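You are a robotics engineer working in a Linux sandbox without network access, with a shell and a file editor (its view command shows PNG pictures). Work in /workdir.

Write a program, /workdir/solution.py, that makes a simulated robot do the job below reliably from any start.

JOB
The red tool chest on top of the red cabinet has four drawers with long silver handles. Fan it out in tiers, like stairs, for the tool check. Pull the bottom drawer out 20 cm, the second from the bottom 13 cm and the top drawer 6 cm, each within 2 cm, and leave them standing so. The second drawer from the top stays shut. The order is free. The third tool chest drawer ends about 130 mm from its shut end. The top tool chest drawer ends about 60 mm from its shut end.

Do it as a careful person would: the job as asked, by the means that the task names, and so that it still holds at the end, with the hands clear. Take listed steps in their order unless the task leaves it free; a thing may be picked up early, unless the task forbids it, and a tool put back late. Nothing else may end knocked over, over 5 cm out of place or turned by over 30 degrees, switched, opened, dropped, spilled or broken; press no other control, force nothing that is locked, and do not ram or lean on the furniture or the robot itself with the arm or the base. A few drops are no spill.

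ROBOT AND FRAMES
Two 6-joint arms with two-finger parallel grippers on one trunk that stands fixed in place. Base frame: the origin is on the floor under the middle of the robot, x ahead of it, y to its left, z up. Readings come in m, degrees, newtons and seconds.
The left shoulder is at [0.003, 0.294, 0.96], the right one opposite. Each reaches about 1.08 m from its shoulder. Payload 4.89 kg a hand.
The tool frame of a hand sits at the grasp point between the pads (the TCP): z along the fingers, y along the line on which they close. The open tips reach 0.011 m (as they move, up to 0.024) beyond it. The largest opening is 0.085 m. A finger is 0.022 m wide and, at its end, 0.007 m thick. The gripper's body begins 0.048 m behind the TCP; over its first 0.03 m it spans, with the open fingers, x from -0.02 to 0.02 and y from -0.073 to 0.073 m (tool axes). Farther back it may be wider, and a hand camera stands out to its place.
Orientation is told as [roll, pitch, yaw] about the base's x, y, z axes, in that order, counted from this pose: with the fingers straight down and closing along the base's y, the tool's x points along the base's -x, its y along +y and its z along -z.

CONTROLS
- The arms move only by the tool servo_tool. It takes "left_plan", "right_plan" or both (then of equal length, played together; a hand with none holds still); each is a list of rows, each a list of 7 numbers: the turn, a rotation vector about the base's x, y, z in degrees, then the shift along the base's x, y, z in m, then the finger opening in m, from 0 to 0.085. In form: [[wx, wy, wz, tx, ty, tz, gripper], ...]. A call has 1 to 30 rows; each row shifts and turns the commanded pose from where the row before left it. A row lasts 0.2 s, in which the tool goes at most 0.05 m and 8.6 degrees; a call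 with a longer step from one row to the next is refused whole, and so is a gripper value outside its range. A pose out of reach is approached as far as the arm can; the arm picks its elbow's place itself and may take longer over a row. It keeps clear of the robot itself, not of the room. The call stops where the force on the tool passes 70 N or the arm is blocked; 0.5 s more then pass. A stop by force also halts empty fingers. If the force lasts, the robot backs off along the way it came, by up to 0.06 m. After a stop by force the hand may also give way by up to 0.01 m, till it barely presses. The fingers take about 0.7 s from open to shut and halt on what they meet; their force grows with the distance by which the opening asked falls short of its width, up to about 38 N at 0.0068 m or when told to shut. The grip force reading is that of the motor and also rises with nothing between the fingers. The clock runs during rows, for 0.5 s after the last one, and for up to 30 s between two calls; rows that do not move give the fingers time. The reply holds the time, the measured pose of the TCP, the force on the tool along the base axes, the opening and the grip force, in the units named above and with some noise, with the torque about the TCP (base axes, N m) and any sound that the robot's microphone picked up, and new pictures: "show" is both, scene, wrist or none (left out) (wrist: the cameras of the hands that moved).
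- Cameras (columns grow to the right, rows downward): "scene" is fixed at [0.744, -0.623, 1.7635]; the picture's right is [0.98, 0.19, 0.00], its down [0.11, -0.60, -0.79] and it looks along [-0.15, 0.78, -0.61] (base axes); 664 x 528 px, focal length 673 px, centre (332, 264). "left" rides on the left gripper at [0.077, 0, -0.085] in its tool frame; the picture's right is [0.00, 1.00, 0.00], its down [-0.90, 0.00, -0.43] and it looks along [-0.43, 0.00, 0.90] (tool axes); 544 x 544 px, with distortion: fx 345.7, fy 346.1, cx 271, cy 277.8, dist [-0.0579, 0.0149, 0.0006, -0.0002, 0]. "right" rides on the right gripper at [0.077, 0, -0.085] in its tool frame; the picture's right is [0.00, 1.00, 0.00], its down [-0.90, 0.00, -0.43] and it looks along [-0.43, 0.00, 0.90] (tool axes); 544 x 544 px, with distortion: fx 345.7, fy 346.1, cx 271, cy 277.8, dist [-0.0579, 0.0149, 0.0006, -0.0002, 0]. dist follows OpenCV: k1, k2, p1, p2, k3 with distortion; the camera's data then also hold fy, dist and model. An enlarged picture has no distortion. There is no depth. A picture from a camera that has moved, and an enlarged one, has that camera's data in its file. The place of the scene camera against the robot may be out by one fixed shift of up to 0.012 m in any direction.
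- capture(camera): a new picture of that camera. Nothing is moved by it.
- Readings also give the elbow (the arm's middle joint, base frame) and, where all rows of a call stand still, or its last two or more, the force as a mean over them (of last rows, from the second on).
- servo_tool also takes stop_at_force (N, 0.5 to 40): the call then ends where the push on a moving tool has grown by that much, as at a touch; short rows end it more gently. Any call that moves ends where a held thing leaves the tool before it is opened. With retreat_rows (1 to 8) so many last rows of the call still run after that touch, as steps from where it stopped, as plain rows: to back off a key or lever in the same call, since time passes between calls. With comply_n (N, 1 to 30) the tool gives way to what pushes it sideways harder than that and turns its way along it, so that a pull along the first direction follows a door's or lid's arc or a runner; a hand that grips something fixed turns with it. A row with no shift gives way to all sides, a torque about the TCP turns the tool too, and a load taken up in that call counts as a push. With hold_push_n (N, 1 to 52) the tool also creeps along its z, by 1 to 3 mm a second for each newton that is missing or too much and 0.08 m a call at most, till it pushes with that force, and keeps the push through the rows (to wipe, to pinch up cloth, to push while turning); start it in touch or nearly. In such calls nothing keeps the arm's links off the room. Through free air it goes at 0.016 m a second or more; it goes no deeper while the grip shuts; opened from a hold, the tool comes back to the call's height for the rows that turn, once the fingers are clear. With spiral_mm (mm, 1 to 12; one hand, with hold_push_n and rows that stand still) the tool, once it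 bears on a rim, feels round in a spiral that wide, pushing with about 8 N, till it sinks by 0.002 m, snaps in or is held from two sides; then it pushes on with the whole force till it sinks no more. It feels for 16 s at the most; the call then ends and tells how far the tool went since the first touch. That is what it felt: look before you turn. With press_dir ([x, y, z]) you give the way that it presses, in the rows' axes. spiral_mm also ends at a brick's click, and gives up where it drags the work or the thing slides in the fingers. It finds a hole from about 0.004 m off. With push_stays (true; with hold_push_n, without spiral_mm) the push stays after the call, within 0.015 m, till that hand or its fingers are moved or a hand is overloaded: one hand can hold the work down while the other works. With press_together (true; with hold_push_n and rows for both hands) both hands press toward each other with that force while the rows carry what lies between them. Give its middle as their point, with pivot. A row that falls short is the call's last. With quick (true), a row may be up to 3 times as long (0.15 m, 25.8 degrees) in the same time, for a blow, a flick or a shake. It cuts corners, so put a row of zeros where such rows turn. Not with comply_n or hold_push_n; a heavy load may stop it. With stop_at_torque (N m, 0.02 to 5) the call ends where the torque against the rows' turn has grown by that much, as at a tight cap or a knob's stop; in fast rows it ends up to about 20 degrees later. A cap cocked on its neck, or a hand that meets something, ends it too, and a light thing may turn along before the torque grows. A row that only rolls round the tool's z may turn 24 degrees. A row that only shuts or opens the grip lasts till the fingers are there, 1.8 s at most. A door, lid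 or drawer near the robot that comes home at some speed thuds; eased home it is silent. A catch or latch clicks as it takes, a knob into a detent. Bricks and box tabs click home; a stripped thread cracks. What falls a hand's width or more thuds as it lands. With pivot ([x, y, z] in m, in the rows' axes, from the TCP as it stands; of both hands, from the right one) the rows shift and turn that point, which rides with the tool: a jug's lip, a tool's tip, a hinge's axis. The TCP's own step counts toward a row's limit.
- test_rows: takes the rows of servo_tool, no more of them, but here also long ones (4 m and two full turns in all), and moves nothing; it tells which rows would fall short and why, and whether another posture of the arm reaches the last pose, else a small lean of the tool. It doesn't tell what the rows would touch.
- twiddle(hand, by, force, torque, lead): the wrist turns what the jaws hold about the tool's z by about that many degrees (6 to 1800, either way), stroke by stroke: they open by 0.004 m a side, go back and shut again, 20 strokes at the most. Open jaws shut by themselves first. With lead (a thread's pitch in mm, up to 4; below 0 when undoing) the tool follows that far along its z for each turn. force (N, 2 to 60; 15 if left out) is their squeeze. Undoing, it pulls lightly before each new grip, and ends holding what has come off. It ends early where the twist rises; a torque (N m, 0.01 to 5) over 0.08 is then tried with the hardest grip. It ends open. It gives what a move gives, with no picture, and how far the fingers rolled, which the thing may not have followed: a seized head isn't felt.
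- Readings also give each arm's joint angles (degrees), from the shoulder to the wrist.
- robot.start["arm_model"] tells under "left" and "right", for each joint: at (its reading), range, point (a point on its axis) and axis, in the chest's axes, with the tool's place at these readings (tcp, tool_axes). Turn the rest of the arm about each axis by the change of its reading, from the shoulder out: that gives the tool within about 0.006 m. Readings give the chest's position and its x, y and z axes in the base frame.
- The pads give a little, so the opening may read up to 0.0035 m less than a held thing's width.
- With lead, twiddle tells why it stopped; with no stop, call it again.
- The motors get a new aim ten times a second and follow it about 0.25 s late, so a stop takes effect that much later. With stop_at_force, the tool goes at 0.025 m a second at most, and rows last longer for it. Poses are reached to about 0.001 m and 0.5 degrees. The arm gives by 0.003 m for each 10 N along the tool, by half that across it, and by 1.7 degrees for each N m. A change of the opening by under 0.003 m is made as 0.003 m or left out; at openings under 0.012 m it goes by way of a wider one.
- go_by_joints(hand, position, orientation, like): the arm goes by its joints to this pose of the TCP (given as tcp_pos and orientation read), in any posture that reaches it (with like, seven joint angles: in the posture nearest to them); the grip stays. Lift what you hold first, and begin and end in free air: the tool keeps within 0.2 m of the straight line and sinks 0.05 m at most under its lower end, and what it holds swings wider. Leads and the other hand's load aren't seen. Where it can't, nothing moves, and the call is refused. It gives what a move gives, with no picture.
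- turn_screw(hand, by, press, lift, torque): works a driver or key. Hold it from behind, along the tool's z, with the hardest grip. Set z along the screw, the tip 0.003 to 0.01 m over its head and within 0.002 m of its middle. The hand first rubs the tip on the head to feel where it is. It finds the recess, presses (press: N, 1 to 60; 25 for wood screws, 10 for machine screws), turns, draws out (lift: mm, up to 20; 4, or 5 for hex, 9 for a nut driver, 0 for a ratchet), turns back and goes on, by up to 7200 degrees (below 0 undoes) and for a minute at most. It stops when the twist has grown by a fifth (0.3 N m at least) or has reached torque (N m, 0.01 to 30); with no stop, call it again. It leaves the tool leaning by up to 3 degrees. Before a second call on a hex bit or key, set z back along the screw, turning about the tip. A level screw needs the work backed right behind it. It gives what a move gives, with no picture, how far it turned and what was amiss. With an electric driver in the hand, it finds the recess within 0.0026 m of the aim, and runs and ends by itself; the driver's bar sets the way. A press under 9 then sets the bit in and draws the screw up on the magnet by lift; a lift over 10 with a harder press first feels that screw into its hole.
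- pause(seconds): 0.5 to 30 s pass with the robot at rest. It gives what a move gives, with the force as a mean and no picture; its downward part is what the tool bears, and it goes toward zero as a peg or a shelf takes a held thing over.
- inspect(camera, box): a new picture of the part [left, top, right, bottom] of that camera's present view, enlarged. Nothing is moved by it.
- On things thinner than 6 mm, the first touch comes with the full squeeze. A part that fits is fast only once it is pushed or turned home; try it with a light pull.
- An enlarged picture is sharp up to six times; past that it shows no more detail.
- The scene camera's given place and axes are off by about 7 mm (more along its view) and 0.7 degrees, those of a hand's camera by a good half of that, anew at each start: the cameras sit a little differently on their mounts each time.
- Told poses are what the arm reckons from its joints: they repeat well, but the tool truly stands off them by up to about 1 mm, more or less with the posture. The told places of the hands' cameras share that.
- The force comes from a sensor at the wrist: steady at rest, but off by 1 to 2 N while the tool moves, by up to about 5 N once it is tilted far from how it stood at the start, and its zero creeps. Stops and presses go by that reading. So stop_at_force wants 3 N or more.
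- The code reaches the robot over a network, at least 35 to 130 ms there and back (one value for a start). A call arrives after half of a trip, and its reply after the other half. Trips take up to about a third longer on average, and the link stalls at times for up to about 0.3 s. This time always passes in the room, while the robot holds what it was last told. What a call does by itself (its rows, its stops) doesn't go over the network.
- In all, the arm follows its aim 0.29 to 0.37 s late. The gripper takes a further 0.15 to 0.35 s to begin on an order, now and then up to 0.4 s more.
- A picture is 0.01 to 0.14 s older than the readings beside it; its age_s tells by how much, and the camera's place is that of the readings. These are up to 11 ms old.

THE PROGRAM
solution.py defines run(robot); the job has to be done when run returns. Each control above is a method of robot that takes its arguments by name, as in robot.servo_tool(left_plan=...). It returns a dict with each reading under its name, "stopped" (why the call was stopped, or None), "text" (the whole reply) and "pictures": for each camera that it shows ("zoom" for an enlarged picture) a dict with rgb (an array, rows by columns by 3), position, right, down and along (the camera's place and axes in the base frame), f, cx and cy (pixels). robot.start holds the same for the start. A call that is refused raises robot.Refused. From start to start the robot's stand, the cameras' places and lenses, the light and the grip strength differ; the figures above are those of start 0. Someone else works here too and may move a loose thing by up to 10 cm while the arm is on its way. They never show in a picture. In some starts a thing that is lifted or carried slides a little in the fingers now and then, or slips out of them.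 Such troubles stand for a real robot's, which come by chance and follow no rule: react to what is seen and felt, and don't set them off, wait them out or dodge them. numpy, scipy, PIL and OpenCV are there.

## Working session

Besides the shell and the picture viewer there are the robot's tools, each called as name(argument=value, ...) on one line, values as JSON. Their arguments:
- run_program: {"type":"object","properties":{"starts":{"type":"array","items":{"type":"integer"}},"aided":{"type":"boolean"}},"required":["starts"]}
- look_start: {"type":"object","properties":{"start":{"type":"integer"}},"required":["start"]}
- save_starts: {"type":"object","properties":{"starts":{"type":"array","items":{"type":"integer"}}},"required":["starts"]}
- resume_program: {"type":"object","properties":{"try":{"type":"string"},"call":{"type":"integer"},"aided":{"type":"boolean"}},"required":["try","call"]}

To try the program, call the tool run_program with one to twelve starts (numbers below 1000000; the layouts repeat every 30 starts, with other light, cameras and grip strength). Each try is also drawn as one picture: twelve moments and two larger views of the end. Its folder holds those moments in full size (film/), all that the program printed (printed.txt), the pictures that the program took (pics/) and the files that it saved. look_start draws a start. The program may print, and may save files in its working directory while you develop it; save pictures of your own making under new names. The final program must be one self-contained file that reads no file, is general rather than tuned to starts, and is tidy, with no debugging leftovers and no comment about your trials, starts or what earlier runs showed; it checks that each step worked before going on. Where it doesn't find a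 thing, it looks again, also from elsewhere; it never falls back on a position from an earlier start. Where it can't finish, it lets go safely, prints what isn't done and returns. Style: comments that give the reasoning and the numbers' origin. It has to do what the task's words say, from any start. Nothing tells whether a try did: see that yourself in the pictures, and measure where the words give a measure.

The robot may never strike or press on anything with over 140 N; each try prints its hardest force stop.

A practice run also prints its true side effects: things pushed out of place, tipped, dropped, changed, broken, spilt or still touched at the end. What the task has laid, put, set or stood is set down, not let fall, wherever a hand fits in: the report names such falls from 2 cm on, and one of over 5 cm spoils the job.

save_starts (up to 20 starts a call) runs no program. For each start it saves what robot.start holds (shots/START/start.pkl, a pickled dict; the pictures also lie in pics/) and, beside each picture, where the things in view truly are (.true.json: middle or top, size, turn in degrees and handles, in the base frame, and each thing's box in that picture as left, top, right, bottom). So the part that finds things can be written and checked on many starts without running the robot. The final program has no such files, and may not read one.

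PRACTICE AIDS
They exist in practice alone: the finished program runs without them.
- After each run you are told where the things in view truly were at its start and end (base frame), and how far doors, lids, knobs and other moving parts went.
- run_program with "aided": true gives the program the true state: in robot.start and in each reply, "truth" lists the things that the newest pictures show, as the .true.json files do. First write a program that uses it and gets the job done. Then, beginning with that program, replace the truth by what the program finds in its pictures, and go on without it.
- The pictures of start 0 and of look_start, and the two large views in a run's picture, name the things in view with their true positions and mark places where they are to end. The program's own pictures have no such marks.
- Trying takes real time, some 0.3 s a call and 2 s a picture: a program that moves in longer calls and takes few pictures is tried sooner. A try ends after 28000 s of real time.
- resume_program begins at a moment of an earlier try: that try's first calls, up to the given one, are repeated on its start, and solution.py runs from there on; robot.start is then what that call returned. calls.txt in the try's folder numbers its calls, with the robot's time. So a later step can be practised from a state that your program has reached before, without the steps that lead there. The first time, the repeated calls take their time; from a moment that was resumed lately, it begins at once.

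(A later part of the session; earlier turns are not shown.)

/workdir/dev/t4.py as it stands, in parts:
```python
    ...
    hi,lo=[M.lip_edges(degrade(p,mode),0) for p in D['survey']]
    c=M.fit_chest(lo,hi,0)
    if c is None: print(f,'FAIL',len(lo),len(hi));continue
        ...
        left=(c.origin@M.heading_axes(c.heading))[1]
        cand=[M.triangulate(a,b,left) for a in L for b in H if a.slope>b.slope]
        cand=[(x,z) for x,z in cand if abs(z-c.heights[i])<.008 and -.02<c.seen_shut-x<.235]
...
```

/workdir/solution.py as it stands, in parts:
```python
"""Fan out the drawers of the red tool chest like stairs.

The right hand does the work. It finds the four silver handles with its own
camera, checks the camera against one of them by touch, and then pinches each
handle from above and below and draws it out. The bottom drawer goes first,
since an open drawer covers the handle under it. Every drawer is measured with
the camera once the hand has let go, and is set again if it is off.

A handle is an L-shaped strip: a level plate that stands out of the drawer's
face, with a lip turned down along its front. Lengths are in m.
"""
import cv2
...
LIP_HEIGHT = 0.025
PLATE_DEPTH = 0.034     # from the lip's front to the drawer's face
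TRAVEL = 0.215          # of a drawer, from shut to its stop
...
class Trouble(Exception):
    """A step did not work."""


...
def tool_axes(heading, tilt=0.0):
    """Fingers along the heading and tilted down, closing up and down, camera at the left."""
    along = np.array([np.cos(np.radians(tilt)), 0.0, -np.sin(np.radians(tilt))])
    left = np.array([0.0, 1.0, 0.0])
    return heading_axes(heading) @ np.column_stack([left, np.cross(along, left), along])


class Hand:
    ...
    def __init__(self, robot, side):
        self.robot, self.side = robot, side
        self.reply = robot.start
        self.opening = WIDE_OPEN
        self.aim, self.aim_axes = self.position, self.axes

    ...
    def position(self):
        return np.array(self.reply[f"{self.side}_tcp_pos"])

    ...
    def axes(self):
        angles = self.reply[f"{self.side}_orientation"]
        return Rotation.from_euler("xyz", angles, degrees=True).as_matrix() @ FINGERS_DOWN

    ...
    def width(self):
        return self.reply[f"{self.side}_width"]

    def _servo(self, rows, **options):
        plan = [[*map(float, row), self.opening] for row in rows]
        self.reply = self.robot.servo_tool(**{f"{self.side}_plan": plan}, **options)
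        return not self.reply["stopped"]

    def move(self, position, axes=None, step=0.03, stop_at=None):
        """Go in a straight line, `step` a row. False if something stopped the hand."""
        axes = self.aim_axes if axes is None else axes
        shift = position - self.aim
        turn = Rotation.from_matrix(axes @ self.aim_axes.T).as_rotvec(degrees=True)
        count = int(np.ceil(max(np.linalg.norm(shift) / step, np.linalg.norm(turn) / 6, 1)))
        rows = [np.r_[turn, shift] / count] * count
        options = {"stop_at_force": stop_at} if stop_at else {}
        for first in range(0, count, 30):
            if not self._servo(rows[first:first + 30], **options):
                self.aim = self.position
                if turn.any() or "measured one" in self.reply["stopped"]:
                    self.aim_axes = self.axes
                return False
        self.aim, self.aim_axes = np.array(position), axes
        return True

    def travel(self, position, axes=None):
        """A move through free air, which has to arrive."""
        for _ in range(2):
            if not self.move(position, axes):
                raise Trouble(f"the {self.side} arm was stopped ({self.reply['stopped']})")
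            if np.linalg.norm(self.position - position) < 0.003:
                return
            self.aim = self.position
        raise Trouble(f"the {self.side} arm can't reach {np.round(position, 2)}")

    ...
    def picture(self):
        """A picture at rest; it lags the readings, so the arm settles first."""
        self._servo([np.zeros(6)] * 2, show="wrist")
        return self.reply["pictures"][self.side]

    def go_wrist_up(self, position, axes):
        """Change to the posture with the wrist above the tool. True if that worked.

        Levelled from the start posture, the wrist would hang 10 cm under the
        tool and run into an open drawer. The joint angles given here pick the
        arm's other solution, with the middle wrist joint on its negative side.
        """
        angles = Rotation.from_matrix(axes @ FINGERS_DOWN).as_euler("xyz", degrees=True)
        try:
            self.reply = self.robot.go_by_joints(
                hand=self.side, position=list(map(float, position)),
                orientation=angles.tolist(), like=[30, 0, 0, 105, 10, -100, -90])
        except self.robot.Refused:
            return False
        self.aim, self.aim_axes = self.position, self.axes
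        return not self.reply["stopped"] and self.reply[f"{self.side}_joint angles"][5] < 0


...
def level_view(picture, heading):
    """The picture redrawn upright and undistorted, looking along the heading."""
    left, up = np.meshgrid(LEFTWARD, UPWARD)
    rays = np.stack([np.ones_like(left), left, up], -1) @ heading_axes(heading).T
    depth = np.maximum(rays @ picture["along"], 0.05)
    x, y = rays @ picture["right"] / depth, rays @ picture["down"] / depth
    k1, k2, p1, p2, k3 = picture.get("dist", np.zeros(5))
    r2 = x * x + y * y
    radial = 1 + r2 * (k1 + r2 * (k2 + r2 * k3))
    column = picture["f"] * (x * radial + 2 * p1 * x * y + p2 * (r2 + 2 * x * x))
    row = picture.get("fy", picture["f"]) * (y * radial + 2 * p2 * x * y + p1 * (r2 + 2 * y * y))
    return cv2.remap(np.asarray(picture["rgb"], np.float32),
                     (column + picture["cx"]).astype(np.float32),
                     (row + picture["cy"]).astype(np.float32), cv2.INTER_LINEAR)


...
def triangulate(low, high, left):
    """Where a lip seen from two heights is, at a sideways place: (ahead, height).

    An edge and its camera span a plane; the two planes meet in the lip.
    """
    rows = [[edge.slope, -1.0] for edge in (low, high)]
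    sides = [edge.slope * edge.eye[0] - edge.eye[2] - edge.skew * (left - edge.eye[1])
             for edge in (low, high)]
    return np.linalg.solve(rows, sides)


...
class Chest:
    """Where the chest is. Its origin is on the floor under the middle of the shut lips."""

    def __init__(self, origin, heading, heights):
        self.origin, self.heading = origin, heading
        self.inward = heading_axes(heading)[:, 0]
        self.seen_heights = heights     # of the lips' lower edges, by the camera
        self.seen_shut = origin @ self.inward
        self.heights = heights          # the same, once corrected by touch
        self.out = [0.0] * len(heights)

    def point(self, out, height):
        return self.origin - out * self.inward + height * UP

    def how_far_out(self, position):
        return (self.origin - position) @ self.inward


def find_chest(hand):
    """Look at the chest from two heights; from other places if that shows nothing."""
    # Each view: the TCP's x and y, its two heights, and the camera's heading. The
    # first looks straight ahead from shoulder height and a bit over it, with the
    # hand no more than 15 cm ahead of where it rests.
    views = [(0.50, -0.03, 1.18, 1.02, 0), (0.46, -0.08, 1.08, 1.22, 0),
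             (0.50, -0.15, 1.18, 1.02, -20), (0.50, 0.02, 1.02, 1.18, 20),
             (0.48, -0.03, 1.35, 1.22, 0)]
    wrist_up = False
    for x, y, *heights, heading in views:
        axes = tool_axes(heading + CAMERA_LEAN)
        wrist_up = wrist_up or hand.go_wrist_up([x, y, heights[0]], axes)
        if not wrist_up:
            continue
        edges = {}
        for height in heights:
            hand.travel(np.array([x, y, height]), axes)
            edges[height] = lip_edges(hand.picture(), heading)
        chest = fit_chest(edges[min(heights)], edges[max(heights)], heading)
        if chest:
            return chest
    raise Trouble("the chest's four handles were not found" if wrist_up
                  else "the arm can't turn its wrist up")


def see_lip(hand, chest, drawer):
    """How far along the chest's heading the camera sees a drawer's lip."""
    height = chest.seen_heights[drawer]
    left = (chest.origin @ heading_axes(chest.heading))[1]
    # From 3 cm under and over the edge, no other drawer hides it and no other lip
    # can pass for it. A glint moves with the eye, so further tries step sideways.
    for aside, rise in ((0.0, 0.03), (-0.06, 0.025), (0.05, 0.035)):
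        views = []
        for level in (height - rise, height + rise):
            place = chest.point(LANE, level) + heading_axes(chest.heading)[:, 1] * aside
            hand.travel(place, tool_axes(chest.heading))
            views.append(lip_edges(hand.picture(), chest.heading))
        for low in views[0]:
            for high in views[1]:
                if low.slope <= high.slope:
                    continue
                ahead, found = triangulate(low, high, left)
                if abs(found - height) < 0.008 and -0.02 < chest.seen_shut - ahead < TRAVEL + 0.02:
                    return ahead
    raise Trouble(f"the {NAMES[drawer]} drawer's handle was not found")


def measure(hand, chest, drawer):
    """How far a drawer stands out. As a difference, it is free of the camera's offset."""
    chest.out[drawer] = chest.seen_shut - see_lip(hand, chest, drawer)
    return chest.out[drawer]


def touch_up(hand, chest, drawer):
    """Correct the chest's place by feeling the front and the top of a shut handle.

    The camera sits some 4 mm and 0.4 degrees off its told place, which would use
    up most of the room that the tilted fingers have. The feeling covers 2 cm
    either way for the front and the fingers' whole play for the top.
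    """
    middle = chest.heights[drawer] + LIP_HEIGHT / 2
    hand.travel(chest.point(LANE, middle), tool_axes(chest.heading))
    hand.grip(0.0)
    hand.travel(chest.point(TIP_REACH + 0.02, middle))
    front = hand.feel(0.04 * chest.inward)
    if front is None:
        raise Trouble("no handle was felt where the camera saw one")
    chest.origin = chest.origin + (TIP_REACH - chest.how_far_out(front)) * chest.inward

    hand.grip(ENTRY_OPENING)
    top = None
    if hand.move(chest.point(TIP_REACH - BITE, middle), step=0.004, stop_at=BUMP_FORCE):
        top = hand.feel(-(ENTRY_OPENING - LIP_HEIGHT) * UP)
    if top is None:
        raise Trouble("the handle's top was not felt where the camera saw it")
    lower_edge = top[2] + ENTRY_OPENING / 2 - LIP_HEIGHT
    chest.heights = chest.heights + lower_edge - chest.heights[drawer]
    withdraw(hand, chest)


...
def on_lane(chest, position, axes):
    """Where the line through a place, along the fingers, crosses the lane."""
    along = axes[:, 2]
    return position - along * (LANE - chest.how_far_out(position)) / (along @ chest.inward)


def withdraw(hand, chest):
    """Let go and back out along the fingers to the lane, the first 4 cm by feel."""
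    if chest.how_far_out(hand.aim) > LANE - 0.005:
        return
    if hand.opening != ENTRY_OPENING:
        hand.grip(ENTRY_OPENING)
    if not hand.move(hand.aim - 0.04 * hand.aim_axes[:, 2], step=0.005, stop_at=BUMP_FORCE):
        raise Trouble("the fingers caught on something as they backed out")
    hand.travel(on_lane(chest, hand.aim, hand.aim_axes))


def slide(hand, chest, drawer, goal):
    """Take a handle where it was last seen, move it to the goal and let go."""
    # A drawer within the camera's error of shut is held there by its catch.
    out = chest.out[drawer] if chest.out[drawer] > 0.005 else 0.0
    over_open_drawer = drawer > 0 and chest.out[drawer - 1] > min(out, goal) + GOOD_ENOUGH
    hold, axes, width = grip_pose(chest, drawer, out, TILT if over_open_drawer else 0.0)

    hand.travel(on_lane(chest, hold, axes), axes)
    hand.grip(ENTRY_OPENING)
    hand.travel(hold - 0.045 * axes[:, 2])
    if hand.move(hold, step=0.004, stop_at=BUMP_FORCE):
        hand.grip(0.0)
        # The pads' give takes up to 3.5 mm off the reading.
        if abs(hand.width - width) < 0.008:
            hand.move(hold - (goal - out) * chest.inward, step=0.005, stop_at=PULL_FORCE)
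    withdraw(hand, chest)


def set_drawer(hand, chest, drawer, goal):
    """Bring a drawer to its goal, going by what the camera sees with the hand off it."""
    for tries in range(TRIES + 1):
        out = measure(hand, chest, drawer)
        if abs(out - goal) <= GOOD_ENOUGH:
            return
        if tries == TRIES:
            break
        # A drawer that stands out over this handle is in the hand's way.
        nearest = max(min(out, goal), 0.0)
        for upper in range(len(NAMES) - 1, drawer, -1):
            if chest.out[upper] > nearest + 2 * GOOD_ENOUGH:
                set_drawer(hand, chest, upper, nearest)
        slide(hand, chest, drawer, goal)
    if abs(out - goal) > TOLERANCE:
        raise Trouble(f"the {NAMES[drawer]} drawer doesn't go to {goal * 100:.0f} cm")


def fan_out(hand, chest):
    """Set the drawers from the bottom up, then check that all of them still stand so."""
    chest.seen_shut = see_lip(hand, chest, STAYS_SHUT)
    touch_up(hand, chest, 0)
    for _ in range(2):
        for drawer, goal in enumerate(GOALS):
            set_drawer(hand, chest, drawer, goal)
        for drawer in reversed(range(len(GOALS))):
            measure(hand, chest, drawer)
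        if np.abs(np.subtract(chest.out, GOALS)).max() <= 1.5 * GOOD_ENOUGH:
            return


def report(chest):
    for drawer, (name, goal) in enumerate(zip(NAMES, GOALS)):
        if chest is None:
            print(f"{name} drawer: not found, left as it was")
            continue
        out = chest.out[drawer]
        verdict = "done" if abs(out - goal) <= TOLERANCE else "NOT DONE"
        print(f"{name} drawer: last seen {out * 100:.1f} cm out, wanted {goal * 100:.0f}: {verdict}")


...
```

View /workdir/pics/t5.png

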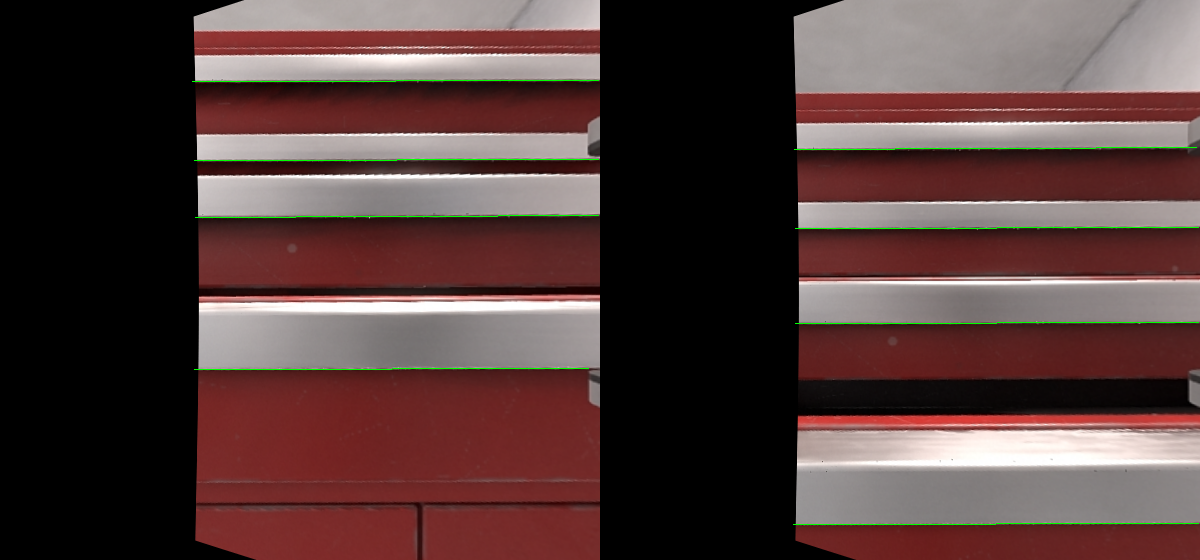

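```bash
cd /workdir/dev; cat > main.py <<'EOF'
"""Fan out the drawers of the red tool chest like stairs.

The right hand does the work. It finds the four silver handles with its own
camera, checks the camera against one of them by touch, and then pinches each
handle from above and below and draws it out. The bottom drawer goes first,
since an open drawer covers the handle under it. Every drawer is measured with
the camera once the hand has let go, and is set again if it is off.

A handle is an L-shaped strip: a level plate that stands out of the drawer's
face, with a lip turned down along its front. Lengths are in m, angles in degrees.
"""
from collections import namedtuple
from itertools import combinations, product

import cv2
import numpy as np
from scipy import ndimage
from scipy.spatial.transform import Rotation

# The job, from the bottom drawer up.
NAMES = ("bottom", "third", "second", "top")
GOALS = (0.20, 0.13, 0.0, 0.06)
STAYS_SHUT, TOP = 2, 3
TOLERANCE = 0.02
GOOD_ENOUGH = 0.01      # half the tolerance; the rest covers the camera's error
TRIES = 4               # grips on one handle before giving up

# The chest's build.
LIP_HEIGHT = 0.025
PLATE_DEPTH = 0.034     # from the lip's front to the drawer's face
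TRAVEL = 0.215          # of a drawer, from shut to its stop

# The gripper, from the robot's description.
WIDE_OPEN = 0.085
TIP_REACH = 0.024       # of the nearly shut fingertips beyond the TCP
CAMERA_LEAN = np.degrees(np.arctan2(0.43, 0.90))    # off the fingers' direction
FINGERS_DOWN = np.diag([-1.0, 1.0, -1.0])           # tool axes at orientation 0

# With the TCP this far out from the shut lips, the hand can go up and down past
# any drawer: full travel, the fingertips and 4 cm to spare.
LANE = TRAVEL + TIP_REACH + 0.04
# The fingertips go two thirds of the way in over the plate: a deep hold that
# still leaves 1 cm to the drawer's face.
BITE = PLATE_DEPTH * 2 / 3
# The gaps between handles are 45 mm. This opening passes a lip with about 1 cm on
# each side, and the fingers' backs stay off the neighbouring handles.
ENTRY_OPENING = 0.05
# The knuckles stand 66 mm off the tool's axis, but the front of the drawer below
# is only 54 mm under a lip's middle. Tilted down this far, they pass over it with
# about 15 mm to spare; much more, and the upper finger meets the handle above.
TILT = 18.0

# Forces in N. The sensor is off by up to 2 N in motion, and a drawer's catch takes
# about 10 N; what needs three times that is stuck or locked, and isn't forced.
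TOUCH_FORCE = 4.0
BUMP_FORCE = 8.0
PULL_FORCE = 30.0

UP = np.array([0.0, 0.0, 1.0])


class Trouble(Exception):
    """A step did not work."""


# ---------------------------------------------------------------- moving a hand

def heading_axes(heading):
    """Columns: ahead, left and up, for a heading counted from the base's x."""
    return Rotation.from_euler("z", heading, degrees=True).as_matrix()


def tool_axes(heading, tilt=0.0):
    """Fingers along the heading and tilted down, closing up and down, camera at the left."""
    along = np.array([np.cos(np.radians(tilt)), 0.0, -np.sin(np.radians(tilt))])
    left = np.array([0.0, 1.0, 0.0])
    return heading_axes(heading) @ np.column_stack([left, np.cross(along, left), along])


def turn_between(axes, new_axes):
    return Rotation.from_matrix(new_axes @ axes.T).as_rotvec(degrees=True)


class Hand:
    """One arm. Rows count from the commanded pose, so that pose is tracked as the aim."""

    STILL = np.zeros(6)

    def __init__(self, robot, side):
        self.robot, self.side = robot, side
        self.reply = robot.start
        self.opening = WIDE_OPEN
        self.aim, self.aim_axes = self.position, self.axes

    @property
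    def position(self):
        return np.array(self.reply[f"{self.side}_tcp_pos"])

    @property
    def axes(self):
        angles = self.reply[f"{self.side}_orientation"]
        return Rotation.from_euler("xyz", angles, degrees=True).as_matrix() @ FINGERS_DOWN

    @property
    def width(self):
        return self.reply[f"{self.side}_width"]

    def _servo(self, rows, **options):
        """Play rows. After a stop, the robot goes on from where the tool is."""
        plan = [[*map(float, row), self.opening] for row in rows]
        self.reply = self.robot.servo_tool(**{f"{self.side}_plan": plan}, **options)
        if self.reply["stopped"]:
            self.aim = self.position
        return not self.reply["stopped"]

    def _on_aim(self):
        """Within three times the arm's stated accuracy of 1 mm and 0.5 degrees."""
        return (np.linalg.norm(self.position - self.aim) < 0.003
                and np.linalg.norm(turn_between(self.axes, self.aim_axes)) < 1.5)

    def move(self, position, axes=None, step=0.03, stop_at=None):
        """Go in a straight line, `step` a row. False if something stopped the hand."""
        axes = self.aim_axes if axes is None else axes
        shift, turn = position - self.aim, turn_between(self.aim_axes, axes)
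        count = int(np.ceil(max(np.linalg.norm(shift) / step, np.linalg.norm(turn) / 6, 1)))
        rows = [np.r_[turn, shift] / count] * count
        options = {"stop_at_force": stop_at} if stop_at else {}
        for first in range(0, count, 30):       # a call takes 30 rows
            if not self._servo(rows[first:first + 30], **options):
                return False
        self.aim, self.aim_axes = position, axes
        return True

    def travel(self, position, axes=None):
        """A move through free air, which has to arrive."""
        axes = self.aim_axes if axes is None else axes
        for _ in range(3):
            if not self.move(position, axes):
                self.aim_axes = self.axes
                raise Trouble(f"the {self.side} arm was stopped ({self.reply['stopped']})")
            if not self._on_aim():
                self._servo([self.STILL] * 2)   # it may only be late
            if self._on_aim():
                return
            self.aim, self.aim_axes = self.position, self.axes
        raise Trouble(f"the {self.side} arm can't reach {np.round(position, 2)}")

    def feel(self, shift):
        """Creep at 5 mm/s till a touch, and come back. The TCP's place at it, or None."""
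        begin = self.aim
        touched = not self.move(begin + shift, step=0.001, stop_at=TOUCH_FORCE)
        place = self.position
        self.move(begin, step=0.005)
        return place if touched else None

    def shut(self):
        """Shut the fingers; a row that only moves them lasts till they are there."""
        self.opening = 0.0
        self._servo([self.STILL])

    def open(self, opening):
        self.opening = opening
        for _ in range(3):
            self._servo([self.STILL])
            if abs(self.width - opening) < 0.004:       # they move in steps of 3 mm
                return
        raise Trouble("the fingers don't open")

    def picture(self):
        """A picture at rest; it lags the readings, so the arm settles first."""
        self._servo([self.STILL] * 2, show="wrist")
        return self.reply["pictures"][self.side]

    def go_wrist_up(self, position, axes):
        """Change to the posture with the wrist above the tool. True if that worked.

        Levelled from the start posture, the wrist would hang 10 cm under the
        tool and run into an open drawer. The joint angles given here pick the
        arm's other solution, with the middle wrist joint on its negative side.
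        """
        angles = Rotation.from_matrix(axes @ FINGERS_DOWN).as_euler("xyz", degrees=True)
        try:
            self.reply = self.robot.go_by_joints(
                hand=self.side, position=position.tolist(), orientation=angles.tolist(),
                like=[30, 0, 0, 105, 10, -100, -90])
        except self.robot.Refused:
            return False
        self.aim, self.aim_axes = position, axes
        if not self._on_aim():
            self.aim, self.aim_axes = self.position, self.axes
        return not self.reply["stopped"] and self.reply[f"{self.side}_joint angles"][5] < 0


# ---------------------------------------------------------------- seeing the lips

# Pictures are redrawn as a level camera would see them. A column is a step to the
# left and a row a step up, per unit of distance ahead, a bit finer than a pixel.
GRID = 1 / 400
LEFTWARD = np.arange(0.75, -0.75, -GRID)
UPWARD = np.arange(0.7, -0.7, -GRID)

# A lip's lower edge in such a view: the line up = slope + skew * left over a span
# of left, seen from the eye (ahead, left, up, in the heading's axes).
Edge = namedtuple("Edge", "eye slope skew span")


def level_view(picture, heading):
    """The picture redrawn upright and undistorted, looking along the heading."""
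    left, up = np.meshgrid(LEFTWARD, UPWARD)
    rays = np.stack([np.ones_like(left), left, up], -1) @ heading_axes(heading).T
    depth = rays @ picture["along"]
    x, y = rays @ picture["right"] / depth, rays @ picture["down"] / depth
    k1, k2, p1, p2, k3 = picture.get("dist", np.zeros(5))
    r2 = x * x + y * y
    radial = 1 + r2 * (k1 + r2 * (k2 + r2 * k3))
    x, y = (x * radial + 2 * p1 * x * y + p2 * (r2 + 2 * x * x),
            y * radial + 2 * p2 * x * y + p1 * (r2 + 2 * y * y))
    columns = picture["cx"] + picture["f"] * x
    rows = picture["cy"] + picture.get("fy", picture["f"]) * y
    return cv2.remap(np.asarray(picture["rgb"], np.float32), columns.astype(np.float32),
                     rows.astype(np.float32), cv2.INTER_LINEAR)


def edge_points(view):
    """Points (left, up) on the lower edges of silver stripes that lie on red.

    The lower edge is the one to measure: the upper one runs into the plate,
    which is silver too. The colour tests are ratios, so they hold in any light.
    """
    view = cv2.blur(view, (7, 3))       # against grain
    red, green = view[..., 0], view[..., 1]
    # What is brightest in green is metal or wall; making it grey undoes a colour cast.
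    bright = green >= np.percentile(green, 95)
    red = red * np.clip(np.median(green[bright] / (red[bright] + 1)), 0.7, 1.5)

    fall = np.maximum(-np.gradient(green, axis=0), 0)
    steepest = (fall > 1) & (fall == ndimage.maximum_filter1d(fall, 9, axis=0))
    steepest[:10] = steepest[-10:] = False
    rows, columns = np.nonzero(steepest)

    # Five rows up is past the blur and still on a lip that is 1.3 m away. Green
    # over red is near 1 on the metal and 0.2 to 0.6 on the paint, and the metal
    # is two to five times as bright in green. The small added terms cover grain.
    above, below = (rows - 5, columns), (rows + 7, columns)
    metal = (green[above] > 0.6 * red[above]) & (green[above] > 1.7 * green[below])
    paint = red[below] > 1.35 * green[below] + 3
    # The wall over the chest is grey on red as well, but has no paint above it.
    paint_higher_up = np.cumsum(red > 1.6 * green + 10, axis=0)[above] > 1
    keep = metal & paint & paint_higher_up
    rows, columns = rows[keep], columns[keep]

    # The centroid of the fall places the edge to a fraction of a row.
    window = np.arange(-4, 5)
    weight = fall[rows[:, None] + window, columns[:, None]] ** 2
    rows = rows + weight @ window / weight.sum(1)
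    return LEFTWARD[columns], UPWARD[0] - rows * GRID


def lip_edges(picture, heading):
    """The long, nearly level lines among a picture's edge points, from the bottom up."""
    left, up = edge_points(level_view(picture, heading))
    eye = picture["position"] @ heading_axes(heading)
    skews = np.arange(-0.2, 0.2, GRID)      # enough for a chest turned by 25 degrees
    bins = np.arange(-1.0, 1.0, GRID)
    edges = []
    while True:
        # Each point votes for the lines through it; the best is fitted and taken out.
        votes = np.array([np.histogram(up - skew * left, bins)[0] for skew in skews])
        votes = votes[:, :-1] + votes[:, 1:]
        best, place = np.unravel_index(votes.argmax(), votes.shape)
        if votes[best, place] < 110:        # 15 degrees: longer than a finger's edge
            return sorted(edges, key=lambda edge: edge.slope)
        skew, slope = skews[best], bins[place + 1]
        for _ in range(2):
            on_line = np.abs(up - slope - skew * left) < 1.5 * GRID
            skew, slope = np.polyfit(left[on_line], up[on_line], 1)
        edges.append(Edge(eye, slope, skew, (left[on_line].min(), left[on_line].max())))
        others = np.abs(up - slope - skew * left) > 6 * GRID
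        left, up = left[others], up[others]


def triangulate(low, high, left):
    """Where a lip seen from two heights is, at a sideways place: (ahead, height).

    An edge and its eye span a plane; the two planes meet in the lip.
    """
    factors = [[edge.slope, -1.0] for edge in (low, high)]
    sums = [edge.slope * edge.eye[0] - edge.eye[2] - edge.skew * (left - edge.eye[1])
            for edge in (low, high)]
    return np.linalg.solve(factors, sums)


# ---------------------------------------------------------------- finding the chest

class Chest:
    """Where the chest is. Its origin is on the floor under the middle of the shut lips.

    The seen_ values are the camera's own, to compare other pictures with. The
    origin and the heights start from them and are then corrected by touch.
    """

    def __init__(self, origin, heading, heights, out):
        self.origin, self.heading = origin, heading
        self.inward, self.leftward, _ = heading_axes(heading).T
        self.heights = self.seen_heights = heights      # of the lips' lower edges
        self.seen_shut = origin @ self.inward
        self.out = out                                  # of each drawer, as last seen

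    def point(self, out, height):
        return self.origin - out * self.inward + height * UP

    def how_far_out(self, position):
        return (self.origin - position) @ self.inward


def fit_chest(pairs, heading):
    """The chest, if four edges, each as seen from low and from high, make one."""
    if any(low.slope <= high.slope for low, high in pairs):
        return None
    ends, turns = [], []
    for low, high in pairs:
        ahead, beside = (triangulate(low, high, low.eye[1] + left)[0] for left in (0.0, 1.0))
        turn = beside - ahead           # gain in distance per metre to the left
        turns.append(turn)
        ends += [[edge.eye[1] + left * (ahead - edge.eye[0]) / (1 - turn * left)
                  for left in edge.span] for edge in (low, high)]
    # Fingers and glints only ever shorten a stripe, so the long ones count.
    right_ends, left_ends = np.transpose(ends)
    middle = (np.percentile(right_ends, 25) + np.percentile(left_ends, 75)) / 2
    ahead, heights = np.transpose([triangulate(low, high, middle) for low, high in pairs])
    out = ahead[STAYS_SHUT] - ahead

    # The handles are evenly spaced, with room for a finger between them, and none
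    # lies deeper than the shut one.
    gaps = np.diff(heights)
    if (np.ptp(gaps) > 0.005 or not 2 * LIP_HEIGHT < gaps.mean() < 4 * LIP_HEIGHT
            or out.min() < -GOOD_ENOUGH or out.max() > TRAVEL + GOOD_ENOUGH):
        return None
    origin = heading_axes(heading) @ [ahead[STAYS_SHUT], middle, 0.0]
    return Chest(origin, heading - np.degrees(np.arctan(np.median(turns))), heights, out)


def find_chest(hand):
    """Look at the chest from two heights; from other places if that shows nothing."""
    # Each view: the TCP's x and y, its two heights, and the camera's heading. They
    # look ahead from a bit over the shoulders, then to the sides and from higher
    # up. The hand stays within 16 cm ahead of where it rests, in the free space.
    views = [(0.50, -0.03, 1.18, 1.02, 0), (0.46, -0.08, 1.08, 1.22, 0),
             (0.50, -0.15, 1.18, 1.02, -20), (0.50, 0.02, 1.02, 1.18, 20),
             (0.48, -0.03, 1.32, 1.18, 0)]
    wrist_up = False
    for x, y, *heights, heading in views:
        axes = tool_axes(heading + CAMERA_LEAN)
        wrist_up = wrist_up or hand.go_wrist_up(np.array([x, y, heights[0]]), axes)
        if not wrist_up:
            continue
        edges = {}
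        for height in heights:
            hand.travel(np.array([x, y, height]), axes)
            edges[height] = lip_edges(hand.picture(), heading)
        choices = (combinations(edges[height], len(NAMES)) for height in sorted(heights))
        for lows, highs in product(*choices):
            chest = fit_chest(list(zip(lows, highs)), heading)
            if chest:
                return chest
    raise Trouble("the chest's four handles were not found" if wrist_up
                  else "the arm can't turn its wrist up")


def see_lip(hand, chest, drawer):
    """How far along the chest's heading the camera sees a drawer's lip."""
    height = chest.seen_heights[drawer]
    # From 3 cm under the edge it is the first one above the horizon, and from 3 cm
    # over it the first one below, however the drawers stand. A glint moves with
    # the eye, so further looks are taken from a step to the side.
    for aside, rise in ((0.0, 0.03), (-0.06, 0.025), (0.05, 0.035)):
        nearest = []
        for side in (-1, 1):
            place = chest.point(LANE, height + side * rise) + aside * chest.leftward
            hand.travel(place, tool_axes(chest.heading))
            edges = [edge for edge in lip_edges(hand.picture(), chest.heading)
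                     if edge.slope * side < 0]
            nearest.append(min(edges, key=lambda edge: abs(edge.slope), default=None))
        if None in nearest:
            continue
        ahead, seen_height = triangulate(*nearest, chest.origin @ chest.leftward)
        # Edges of two different lips would meet at a wrong height or out of travel.
        if (abs(seen_height - height) < 0.004
                and -TOLERANCE < chest.seen_shut - ahead < TRAVEL + TOLERANCE):
            return ahead
    raise Trouble(f"the {NAMES[drawer]} drawer's handle was not found")


def measure(hand, chest, drawer):
    """How far a drawer stands out. As a difference, it is free of the camera's offset."""
    chest.out[drawer] = chest.seen_shut - see_lip(hand, chest, drawer)
    return chest.out[drawer]


def correct_by_touch(hand, chest):
    """Feel the front and the top of the top handle, while its drawer is still shut.

    The camera may sit up to 1 cm off its told place, which is all the room that
    the tilted fingers have. The feeling covers 2 cm either way.
    """
    play = 0.02
    middle = chest.heights[TOP] + LIP_HEIGHT / 2
    hand.travel(chest.point(LANE, middle), tool_axes(chest.heading))
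    hand.shut()
    hand.travel(chest.point(TIP_REACH + play, middle))
    front = hand.feel(2 * play * chest.inward)
    if front is None:
        raise Trouble("no handle was felt where the camera saw one")
    chest.origin = chest.origin + (TIP_REACH - chest.how_far_out(front)) * chest.inward

    opening = LIP_HEIGHT + 2 * play
    hand.open(opening)
    top = None
    if hand.move(chest.point(TIP_REACH - BITE, middle), step=0.004, stop_at=BUMP_FORCE):
        top = hand.feel(-2 * play * UP)
    if top is None:
        raise Trouble("the handle's top was not felt where the camera saw it")
    lower_edge = top[2] + opening / 2 - LIP_HEIGHT
    chest.heights = chest.heights + lower_edge - chest.heights[TOP]
    withdraw(hand, chest)


# ---------------------------------------------------------------- setting the drawers

def grip_pose(chest, drawer, out, tilt):
    """The TCP's place, its axes and the width that hold a handle by plate and lip."""
    axes = tool_axes(chest.heading, tilt)
    upper_tip = chest.point(out - BITE, chest.heights[drawer] + LIP_HEIGHT)
    lower_edge = chest.point(out, chest.heights[drawer])
    width = (upper_tip - lower_edge) @ axes[:, 1]
    return upper_tip - TIP_REACH * axes[:, 2] - width / 2 * axes[:, 1], axes, width


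def on_lane(chest, position, axes):
    """Where the line through a place, along the fingers, crosses the lane."""
    along = axes[:, 2]
    return position - along * (LANE - chest.how_far_out(position)) / (along @ chest.inward)


def withdraw(hand, chest):
    """Let go and back out along the fingers to the lane, by feel till past the lip."""
    if chest.how_far_out(hand.aim) > LANE - 0.005:
        return
    if hand.opening < ENTRY_OPENING:
        hand.open(ENTRY_OPENING)
    if not hand.move(hand.aim - 0.04 * hand.aim_axes[:, 2], step=0.005, stop_at=BUMP_FORCE):
        raise Trouble("the fingers caught on something as they backed out")
    hand.travel(on_lane(chest, hand.aim, hand.aim_axes))


def slide(hand, chest, drawer, goal):
    """Take a handle where it was last seen, move it to the goal and let go.

    A bump, a missed grip, a slip or a jam each just end the try: the drawer is
    measured afterwards in any case.
    """
    # A drawer within the camera's error of shut is held there by its catch.
    out = chest.out[drawer] if chest.out[drawer] > 0.005 else 0.0
    over_open_drawer = drawer > 0 and chest.out[drawer - 1] > min(out, goal) + GOOD_ENOUGH
    hold, axes, width = grip_pose(chest, drawer, out, TILT if over_open_drawer else 0.0)

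    hand.travel(on_lane(chest, hold, axes), axes)
    hand.open(ENTRY_OPENING)
    hand.travel(hold - 0.045 * axes[:, 2])      # the tips are still 2 cm short of the lip
    if hand.move(hold, step=0.004, stop_at=BUMP_FORCE):
        hand.shut()
        # The pads' give takes up to 3.5 mm off the reading. At 25 mm/s, the tools
        # in the drawer stay where they lie and the drawer doesn't coast.
        if abs(hand.width - width) < 0.008:
            hand.move(hold - (goal - out) * chest.inward, step=0.005, stop_at=PULL_FORCE)
    withdraw(hand, chest)


def set_drawer(hand, chest, drawer, goal):
    """Bring a drawer to its goal, going by what the camera sees with the hand off it."""
    out = measure(hand, chest, drawer)
    for _ in range(TRIES):
        if abs(out - goal) <= GOOD_ENOUGH:
            return
        # A drawer that stands out over this handle is in the hand's way.
        deepest = max(min(out, goal), 0.0)
        for upper in range(drawer + 1, len(NAMES)):
            if chest.out[upper] > deepest + TOLERANCE:
                set_drawer(hand, chest, upper, deepest)
        slide(hand, chest, drawer, goal)
        out = measure(hand, chest, drawer)
    if abs(out - goal) > TOLERANCE:
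        raise Trouble(f"the {NAMES[drawer]} drawer doesn't go to {goal * 100:.0f} cm")


def fan_out(hand, chest):
    """Set the drawers from the bottom up, then check that all of them still stand so."""
    chest.seen_shut = see_lip(hand, chest, STAYS_SHUT)
    correct_by_touch(hand, chest)
    for _ in range(2):
        for drawer, goal in enumerate(GOALS):
            set_drawer(hand, chest, drawer, goal)
        errors = [measure(hand, chest, drawer) - goal for drawer, goal in enumerate(GOALS)]
        if np.abs(errors).max() <= (GOOD_ENOUGH + TOLERANCE) / 2:
            return


def report(chest):
    if chest is None:
        print("NOT DONE: no drawer was pulled.")
        return
    for name, goal, out in zip(NAMES, GOALS, chest.out):
        verdict = "done" if abs(out - goal) <= TOLERANCE else "NOT DONE"
        print(f"{verdict}: {name} drawer last seen {out * 100:.1f} cm out, "
              f"wanted {goal * 100:.0f} cm.")


def run(robot):
    hand, idle = Hand(robot, "right"), Hand(robot, "left")
    chest = None
    try:
        # The working wrist swings through where the other hand rests.
        idle.travel(idle.aim + [-0.05, 0.25, 0.0])
        chest = find_chest(hand)
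        fan_out(hand, chest)
    except (Trouble, robot.Refused) as trouble:
        print(f"Stopped early: {trouble}.")
    if chest:
        try:
            withdraw(hand, chest)
            hand.travel(chest.point(LANE + 0.03, chest.heights[TOP]), tool_axes(chest.heading))
        except (Trouble, robot.Refused) as trouble:
            print(f"NOT DONE: the hand is not clear of the chest: {trouble}.")
    report(chest)
EOF
python3 - <<'EOF'
s=open('t4.py').read()
s=s.replace("c=M.fit_chest(lo,hi,0)","c=M.fit_chest(list(zip(lo,hi)),0) if len(lo)==len(hi)==4 else None")
s=s.replace("cand=[M.triangulate(a,b,left) for a in L for b in H if a.slope>b.slope]","cand=[M.triangulate(a,b,left) for a in [e for e in L if e.slope>0][:1] for b in [e for e in H if e.slope<0][-1:]]").replace('<.008','<.004')
open('t4.py','w').write(s)
EOF
python3 t4.py none blue warm dark bright| cut -c1-150; cp main.py ../solution.py
```

```text
none
start0 [-3.   2.6] 0.5 [2.3 2.3 2.4 2.3] +0.0(+0.3) -2.1(+0.2) -2.4(-0.5) -0.1(+0.3) -0.7(+0.3) -1.0(+0.4) -1.0(+0.5) -1.8(+0.2)
start1 [ 3.1 -4.3] -0.27 [3.  3.1 3.2 3.6] +0.0(+0.3) +0.2(+0.4) -1.0(+0.6) +0.8(+0.3) +0.2(+0.9) -1.7(+0.1) +0.6(+0.3) +1.1(+0.3)
start12 [-9.4 -3.9] -0.11 [5.7 6.  6.  5.9] +0.0(-0.4) +2.1(-0.5) +0.8(-0.9) +2.1(-0.7) +1.1(-0.9) +2.9(-0.6) +0.9(-0.6) +2.7(-0.5)
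start13 [3.9 3.4] 0.13 [1.6 1.4 1.5 1.8] +0.0(+0.3) +1.6(+0.2) -0.3(+0.9) +0.1(+0.5) -0.9(+1.2) -0.0(+0.1) +1.4(+0.3) +1.1(+0.3)
start14 [-3.6 -5.6] -0.15 [5.5 5.4 5.4 5.4] +0.0(+0.1) +1.0(+0.2) +0.1(-0.6) +2.2(+0.2) +1.4(+0.1) +0.4(+0.3) +0.4(+0.2) +1.2(+0.2)
start21 [1.3 2.3] 0.52 [-0.8 -0.8 -0.8 -0.8] +0.0(+0.5) +2.1(+0.5) +0.4(+0.5) +2.0(+0.4) +0.8(+0.8) +0.3(+0.5) +2.0(+0.7) -0.6(+0.5)
start24 [ 1.  -2.6] 0.41 [0.  0.5 0.6 0.6] +0.0(-0.9) +2.8(-0.4) -1.0(-1.2) +1.7(-0.8) +1.2(-1.2) +1.0(-0.7) +2.3(-1.0) +0.4(-1.1)
start29 [-9.   0.4] -0.06 [1.5 1.7 1.6 1.4] +0.0(-0.1) -0.8(+0.0) -0.9(-0.9) -1.9(-0.3) +0.5(-0.5) +1.2(+0.1) -0.5(-0.1) +0.6(-0.1)
start3 [ 4.6 -0.5] 0.05 [2.8 2.9 3.2 3.3] +0.0(+0.3) -1.1(+0.8) -1.6(+0.5) +0.8(+0.7) +0.4(+0.8) +1.3(+0.3) +0.7(+0.4) +0.8(+0.3)
start7 [ 6.4 -1.3] -0.23 [-1.4 -1.4 -1.5 -1.5] +0.0(+0.8) -0.6(+0.8) -1.4(+0.4) -0.3(+1.1) +1.0(+0.8) -2.0(+1.1) -0.0(+1.1) -0.0(+0.9)
blue
start0 [-3.   2.7] 0.51 [2.4 2.3 2.5 2.4] +0.0(+0.2) -2.1(+0.1) -2.6(-0.6) -0.2(+0.3) -1.0(+0.2) -1.1(+0.3) -1.1(+0.4) -1.9(+0.2)
start1 [ 3. -4.] -0.28 [3.  3.2 3.3 3.7] +0.0(+0.3) +0.1(+0.4) -1.1(+0.6) +0.8(+0.3) +0.1(+0.9) -1.7(+0.1) +0.5(+0.2) +1.1(+0.3)
start12 [-9.4 -3.8] -0.13 [5.8 6.1 6.  6. ] +0.0(-0.5) +2.1(-0.5) +0.9(-1.0) +2.0(-0.7) +1.0(-0.9) +3.0(-0.6) +1.0(-0.7) +2.6(-0.6)
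start13 [3.9 3.2] 0.13 [1.7 1.5 1.5 1.9] +0.0(+0.3) +1.7(+0.1) -0.2(+0.9) +0.4(+0.5) -1.0(+1.2) +0.1(+0.0) +1.5(+0.2) +1.3(+0.3)
start14 [-3.7 -6. ] -0.12 [5.6 5.5 5.4 5.4] +0.0(+0.1) +1.1(+0.1) +0.1(-0.7) +2.3(+0.2) +1.4(+0.0) +0.5(+0.3) +0.5(+0.2) +1.3(+0.2)
start21 [1.2 2.1] 0.51 [-0.7 -0.8 -0.8 -0.8] +0.0(+0.5) +2.2(+0.5) +0.5(+0.4) +2.1(+0.3) +0.8(+0.8) +0.3(+0.5) +2.1(+0.7) -0.5(+0.5)
start24 [ 0.9 -2.5] 0.41 [0.1 0.5 0.7 0.6] +0.0(-0.9) +2.7(-0.4) -1.0(-1.3) +1.6(-0.8) +1.1(-1.2) +1.0(-0.7) +2.3(-1.1) +0.4(-1.1)
start29 [-9.   0.5] -0.05 [1.5 1.8 1.7 1.4] +0.0(-0.1) -1.0(+0.0) -1.0(-1.0) -1.9(-0.4) +0.5(-0.5) +1.2(+0.1) -0.5(-0.1) +0.5(-0.1)
start3 [ 4.6 -0.6] 0.1 [2.9 3.  3.3 3.3] +0.0(+0.3) -1.1(+0.7) -1.5(+0.4) +0.6(+0.6) +0.4(+0.7) +1.4(+0.3) +0.7(+0.3) +0.9(+0.3)
start7 [ 6.5 -1.1] -0.26 [-1.3 -1.4 -1.4 -1.4] +0.0(+0.8) -0.7(+0.8) -1.4(+0.4) -0.3(+1.1) +1.0(+0.8) -1.9(+1.0) +0.1(+1.0) -0.1(+0.9)
warm
start0 [-3.   3.1] 0.49 [2.4 2.3 2.5 2.4] +0.0(+0.3) -2.2(+0.1) -2.5(-0.5) -0.1(+0.3) -0.9(+0.2) -1.1(+0.3) -1.1(+0.4) -1.9(+0.2)
start1 [ 3.1 -3.9] -0.27 [3.  3.2 3.3 3.7] +0.0(+0.3) +0.3(+0.4) -1.0(+0.6) +0.7(+0.3) +0.3(+0.9) -1.8(+0.0) +0.6(+0.2) +1.1(+0.3)
start12 [-9.4 -3.7] -0.13 [5.8 6.  6.  6. ] +0.0(-0.5) +2.1(-0.5) +0.9(-1.0) +2.2(-0.7) +1.1(-0.9) +2.9(-0.6) +1.0(-0.6) +2.7(-0.6)
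start13 [3.9 3.1] 0.12 [1.7 1.5 1.5 1.9] +0.0(+0.3) +1.6(+0.1) -0.3(+0.9) +0.1(+0.5) -0.9(+1.2) -0.0(+0.0) +1.4(+0.2) +1.0(+0.3)
start14 [-3.7 -5.8] -0.15 [5.6 5.5 5.4 5.4] +0.0(+0.0) +0.9(+0.1) +0.2(-0.7) +2.1(+0.2) +1.3(+0.0) +0.4(+0.3) +0.4(+0.2) +1.2(+0.2)
start21 [1.2 2.3] 0.5 [-0.7 -0.8 -0.8 -0.8] +0.0(+0.5) +2.0(+0.5) +0.4(+0.4) +2.0(+0.3) +0.8(+0.8) +0.3(+0.5) +2.0(+0.7) -0.6(+0.5)
start24 [ 1.  -2.5] 0.43 [0.1 0.5 0.7 0.6] +0.0(-0.9) +2.9(-0.5) -0.9(-1.3) +1.8(-0.8) +1.1(-1.2) +1.1(-0.7) +2.4(-1.0) +0.5(-1.1)
start29 [-9.   0.7] -0.04 [1.5 1.8 1.7 1.4] +0.0(-0.1) -0.9(+0.0) -1.0(-1.0) -1.9(-0.4) +0.4(-0.5) +1.1(+0.1) -0.6(-0.1) +0.5(-0.1)
start3 [ 4.5 -0.6] 0.08 [2.8 3.  3.3 3.3] +0.0(+0.3) -1.1(+0.7) -1.5(+0.4) +0.7(+0.6) +0.4(+0.7) +1.4(+0.3) +0.8(+0.3) +0.8(+0.3)
start7 [ 6.5 -1.1] -0.26 [-1.3 -1.4 -1.4 -1.4] +0.0(+0.8) -0.3(+0.8) -1.3(+0.4) -0.2(+1.1) +1.0(+0.8) -1.9(+1.1) +0.2(+1.1) +0.2(+0.9)
dark
start0 [-3.1  2.6] 0.5 [2.3 2.3 2.4 2.3] +0.0(+0.3) -1.8(+0.2) -2.3(-0.5) -0.0(+0.3) -0.7(+0.2) -1.0(+0.4) -1.0(+0.5) -1.9(+0.2)
start1 [ 3.1 -4.1] -0.27 [3.  3.1 3.2 3.6] +0.0(+0.3) +0.3(+0.4) -1.0(+0.6) +0.6(+0.4) +0.2(+0.9) -1.6(+0.1) +0.7(+0.3) +1.2(+0.3)
start12 [-9.5 -3.9] -0.08 [5.7 6.  6.  5.9] +0.0(-0.4) +1.9(-0.5) +0.8(-0.9) +2.2(-0.7) +1.0(-0.9) +2.8(-0.6) +0.7(-0.6) +2.7(-0.5)
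start13 [3.9 2.3] 0.15 [1.7 1.4 1.5 1.8] +0.0(+0.3) +1.6(+0.1) -0.2(+0.9) +0.1(+0.5) -0.9(+1.2) +0.2(+0.0) +1.3(+0.3) +1.2(+0.3)
start14 [-3.6 -5.8] -0.16 [5.5 5.5 5.4 5.4] +0.0(+0.1) +1.1(+0.2) +0.1(-0.6) +2.2(+0.2) +1.3(+0.0) +0.6(+0.3) +0.5(+0.2) +1.4(+0.2)
start21 [1.3 2.2] 0.54 [-0.8 -0.8 -0.8 -0.9] +0.0(+0.5) +2.1(+0.5) +0.4(+0.5) +1.9(+0.4) +0.9(+0.8) +0.4(+0.5) +2.1(+0.7) -0.8(+0.5)
start24 [ 1.  -2.2] 0.44 [0.1 0.5 0.6 0.6] +0.0(-0.9) +2.6(-0.4) -1.1(-1.2) +1.5(-0.8) +1.0(-1.2) +0.8(-0.7) +2.1(-1.0) +0.3(-1.1)
start29 [-8.9  0.6] -0.06 [1.5 1.8 1.6 1.4] +0.0(-0.1) -0.7(+0.1) -0.8(-0.9) -1.8(-0.3) +0.6(-0.5) +1.4(+0.1) -0.4(-0.1) +0.7(-0.1)
start3 [ 4.7 -0.6] 0.04 [2.7 2.9 3.2 3.3] +0.0(+0.3) -1.1(+0.8) -1.6(+0.5) +0.8(+0.7) +0.4(+0.8) +1.2(+0.3) +0.7(+0.4) +0.8(+0.3)
start7 [ 6.4 -1.6] -0.22 [-1.4 -1.4 -1.5 -1.5] +0.0(+0.8) -0.5(+0.8) -1.3(+0.4) -0.2(+1.1) +0.9(+0.8) -1.7(+1.0) +0.1(+1.1) -0.0(+0.9)
bright
start0 [-3.   2.7] 0.5 [2.2 2.1 2.3 2.2] +0.0(+0.3) -2.0(+0.2) -2.4(-0.4) -0.0(+0.3) -0.7(+0.3) -1.0(+0.4) -0.9(+0.5) -1.9(+0.3)
start1 [ 3.2 -4.3] -0.32 [2.8 3.  3.1 3.5] +0.0(+0.3) +0.3(+0.5) -1.0(+0.7) +0.8(+0.4) +0.2(+1.0) -1.8(+0.1) +0.6(+0.3) +1.1(+0.3)
start12 [-9.3 -4.2] -0.18 [5.6 5.9 5.9 5.9] +0.0(-0.4) +2.1(-0.4) +0.8(-0.8) +2.1(-0.6) +1.1(-0.9) +2.9(-0.6) +0.9(-0.6) +2.7(-0.5)
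start13 [4.1 3.1] 0.13 [1.5 1.3 1.3 1.7] +0.0(+0.3) +1.7(+0.2) -0.2(+1.0) +0.2(+0.5) -0.9(+1.3) +0.0(+0.1) +1.4(+0.3) +1.3(+0.3)
start14 [-3.5 -5.8] -0.15 [5.4 5.4 5.3 5.3] +0.0(+0.1) +1.0(+0.2) +0.1(-0.6) +2.2(+0.2) +1.3(+0.1) +0.4(+0.3) +0.3(+0.3) +1.2(+0.2)
start21 [1.5 2.3] 0.47 [-0.9 -1.  -0.9 -0.9] +0.0(+0.5) +2.1(+0.5) +0.4(+0.6) +2.0(+0.4) +0.8(+0.9) +0.3(+0.6) +2.0(+0.8) -0.6(+0.6)
start24 [ 1.3 -3. ] 0.35 [-0.   0.4  0.5  0.5] +0.0(-0.8) +2.8(-0.4) -0.9(-1.2) +1.8(-0.8) +1.2(-1.2) +1.0(-0.7) +2.3(-1.0) +0.5(-1.1)
start29 [-8.8  0.6] -0.09 [1.4 1.7 1.5 1.3] +0.0(-0.0) -0.8(+0.1) -0.9(-0.9) -1.9(-0.3) +0.5(-0.5) +1.3(+0.1) -0.5(-0.1) +0.6(-0.0)
start3 [ 4.6 -0.4] 0.05 [2.7 2.8 3.1 3.2] +0.0(+0.4) -1.1(+0.8) -1.6(+0.6) +0.8(+0.7) +0.4(+0.8) +1.3(+0.3) +0.6(+0.4) +0.8(+0.4)
start7 [ 6.6 -0.9] -0.3 [-1.5 -1.5 -1.6 -1.6] +0.0(+0.8) -0.6(+0.8) -1.4(+0.5) -0.2(+1.1) +0.9(+0.8) -2.0(+1.1) -0.0(+1.1) +0.0(+0.9)
```

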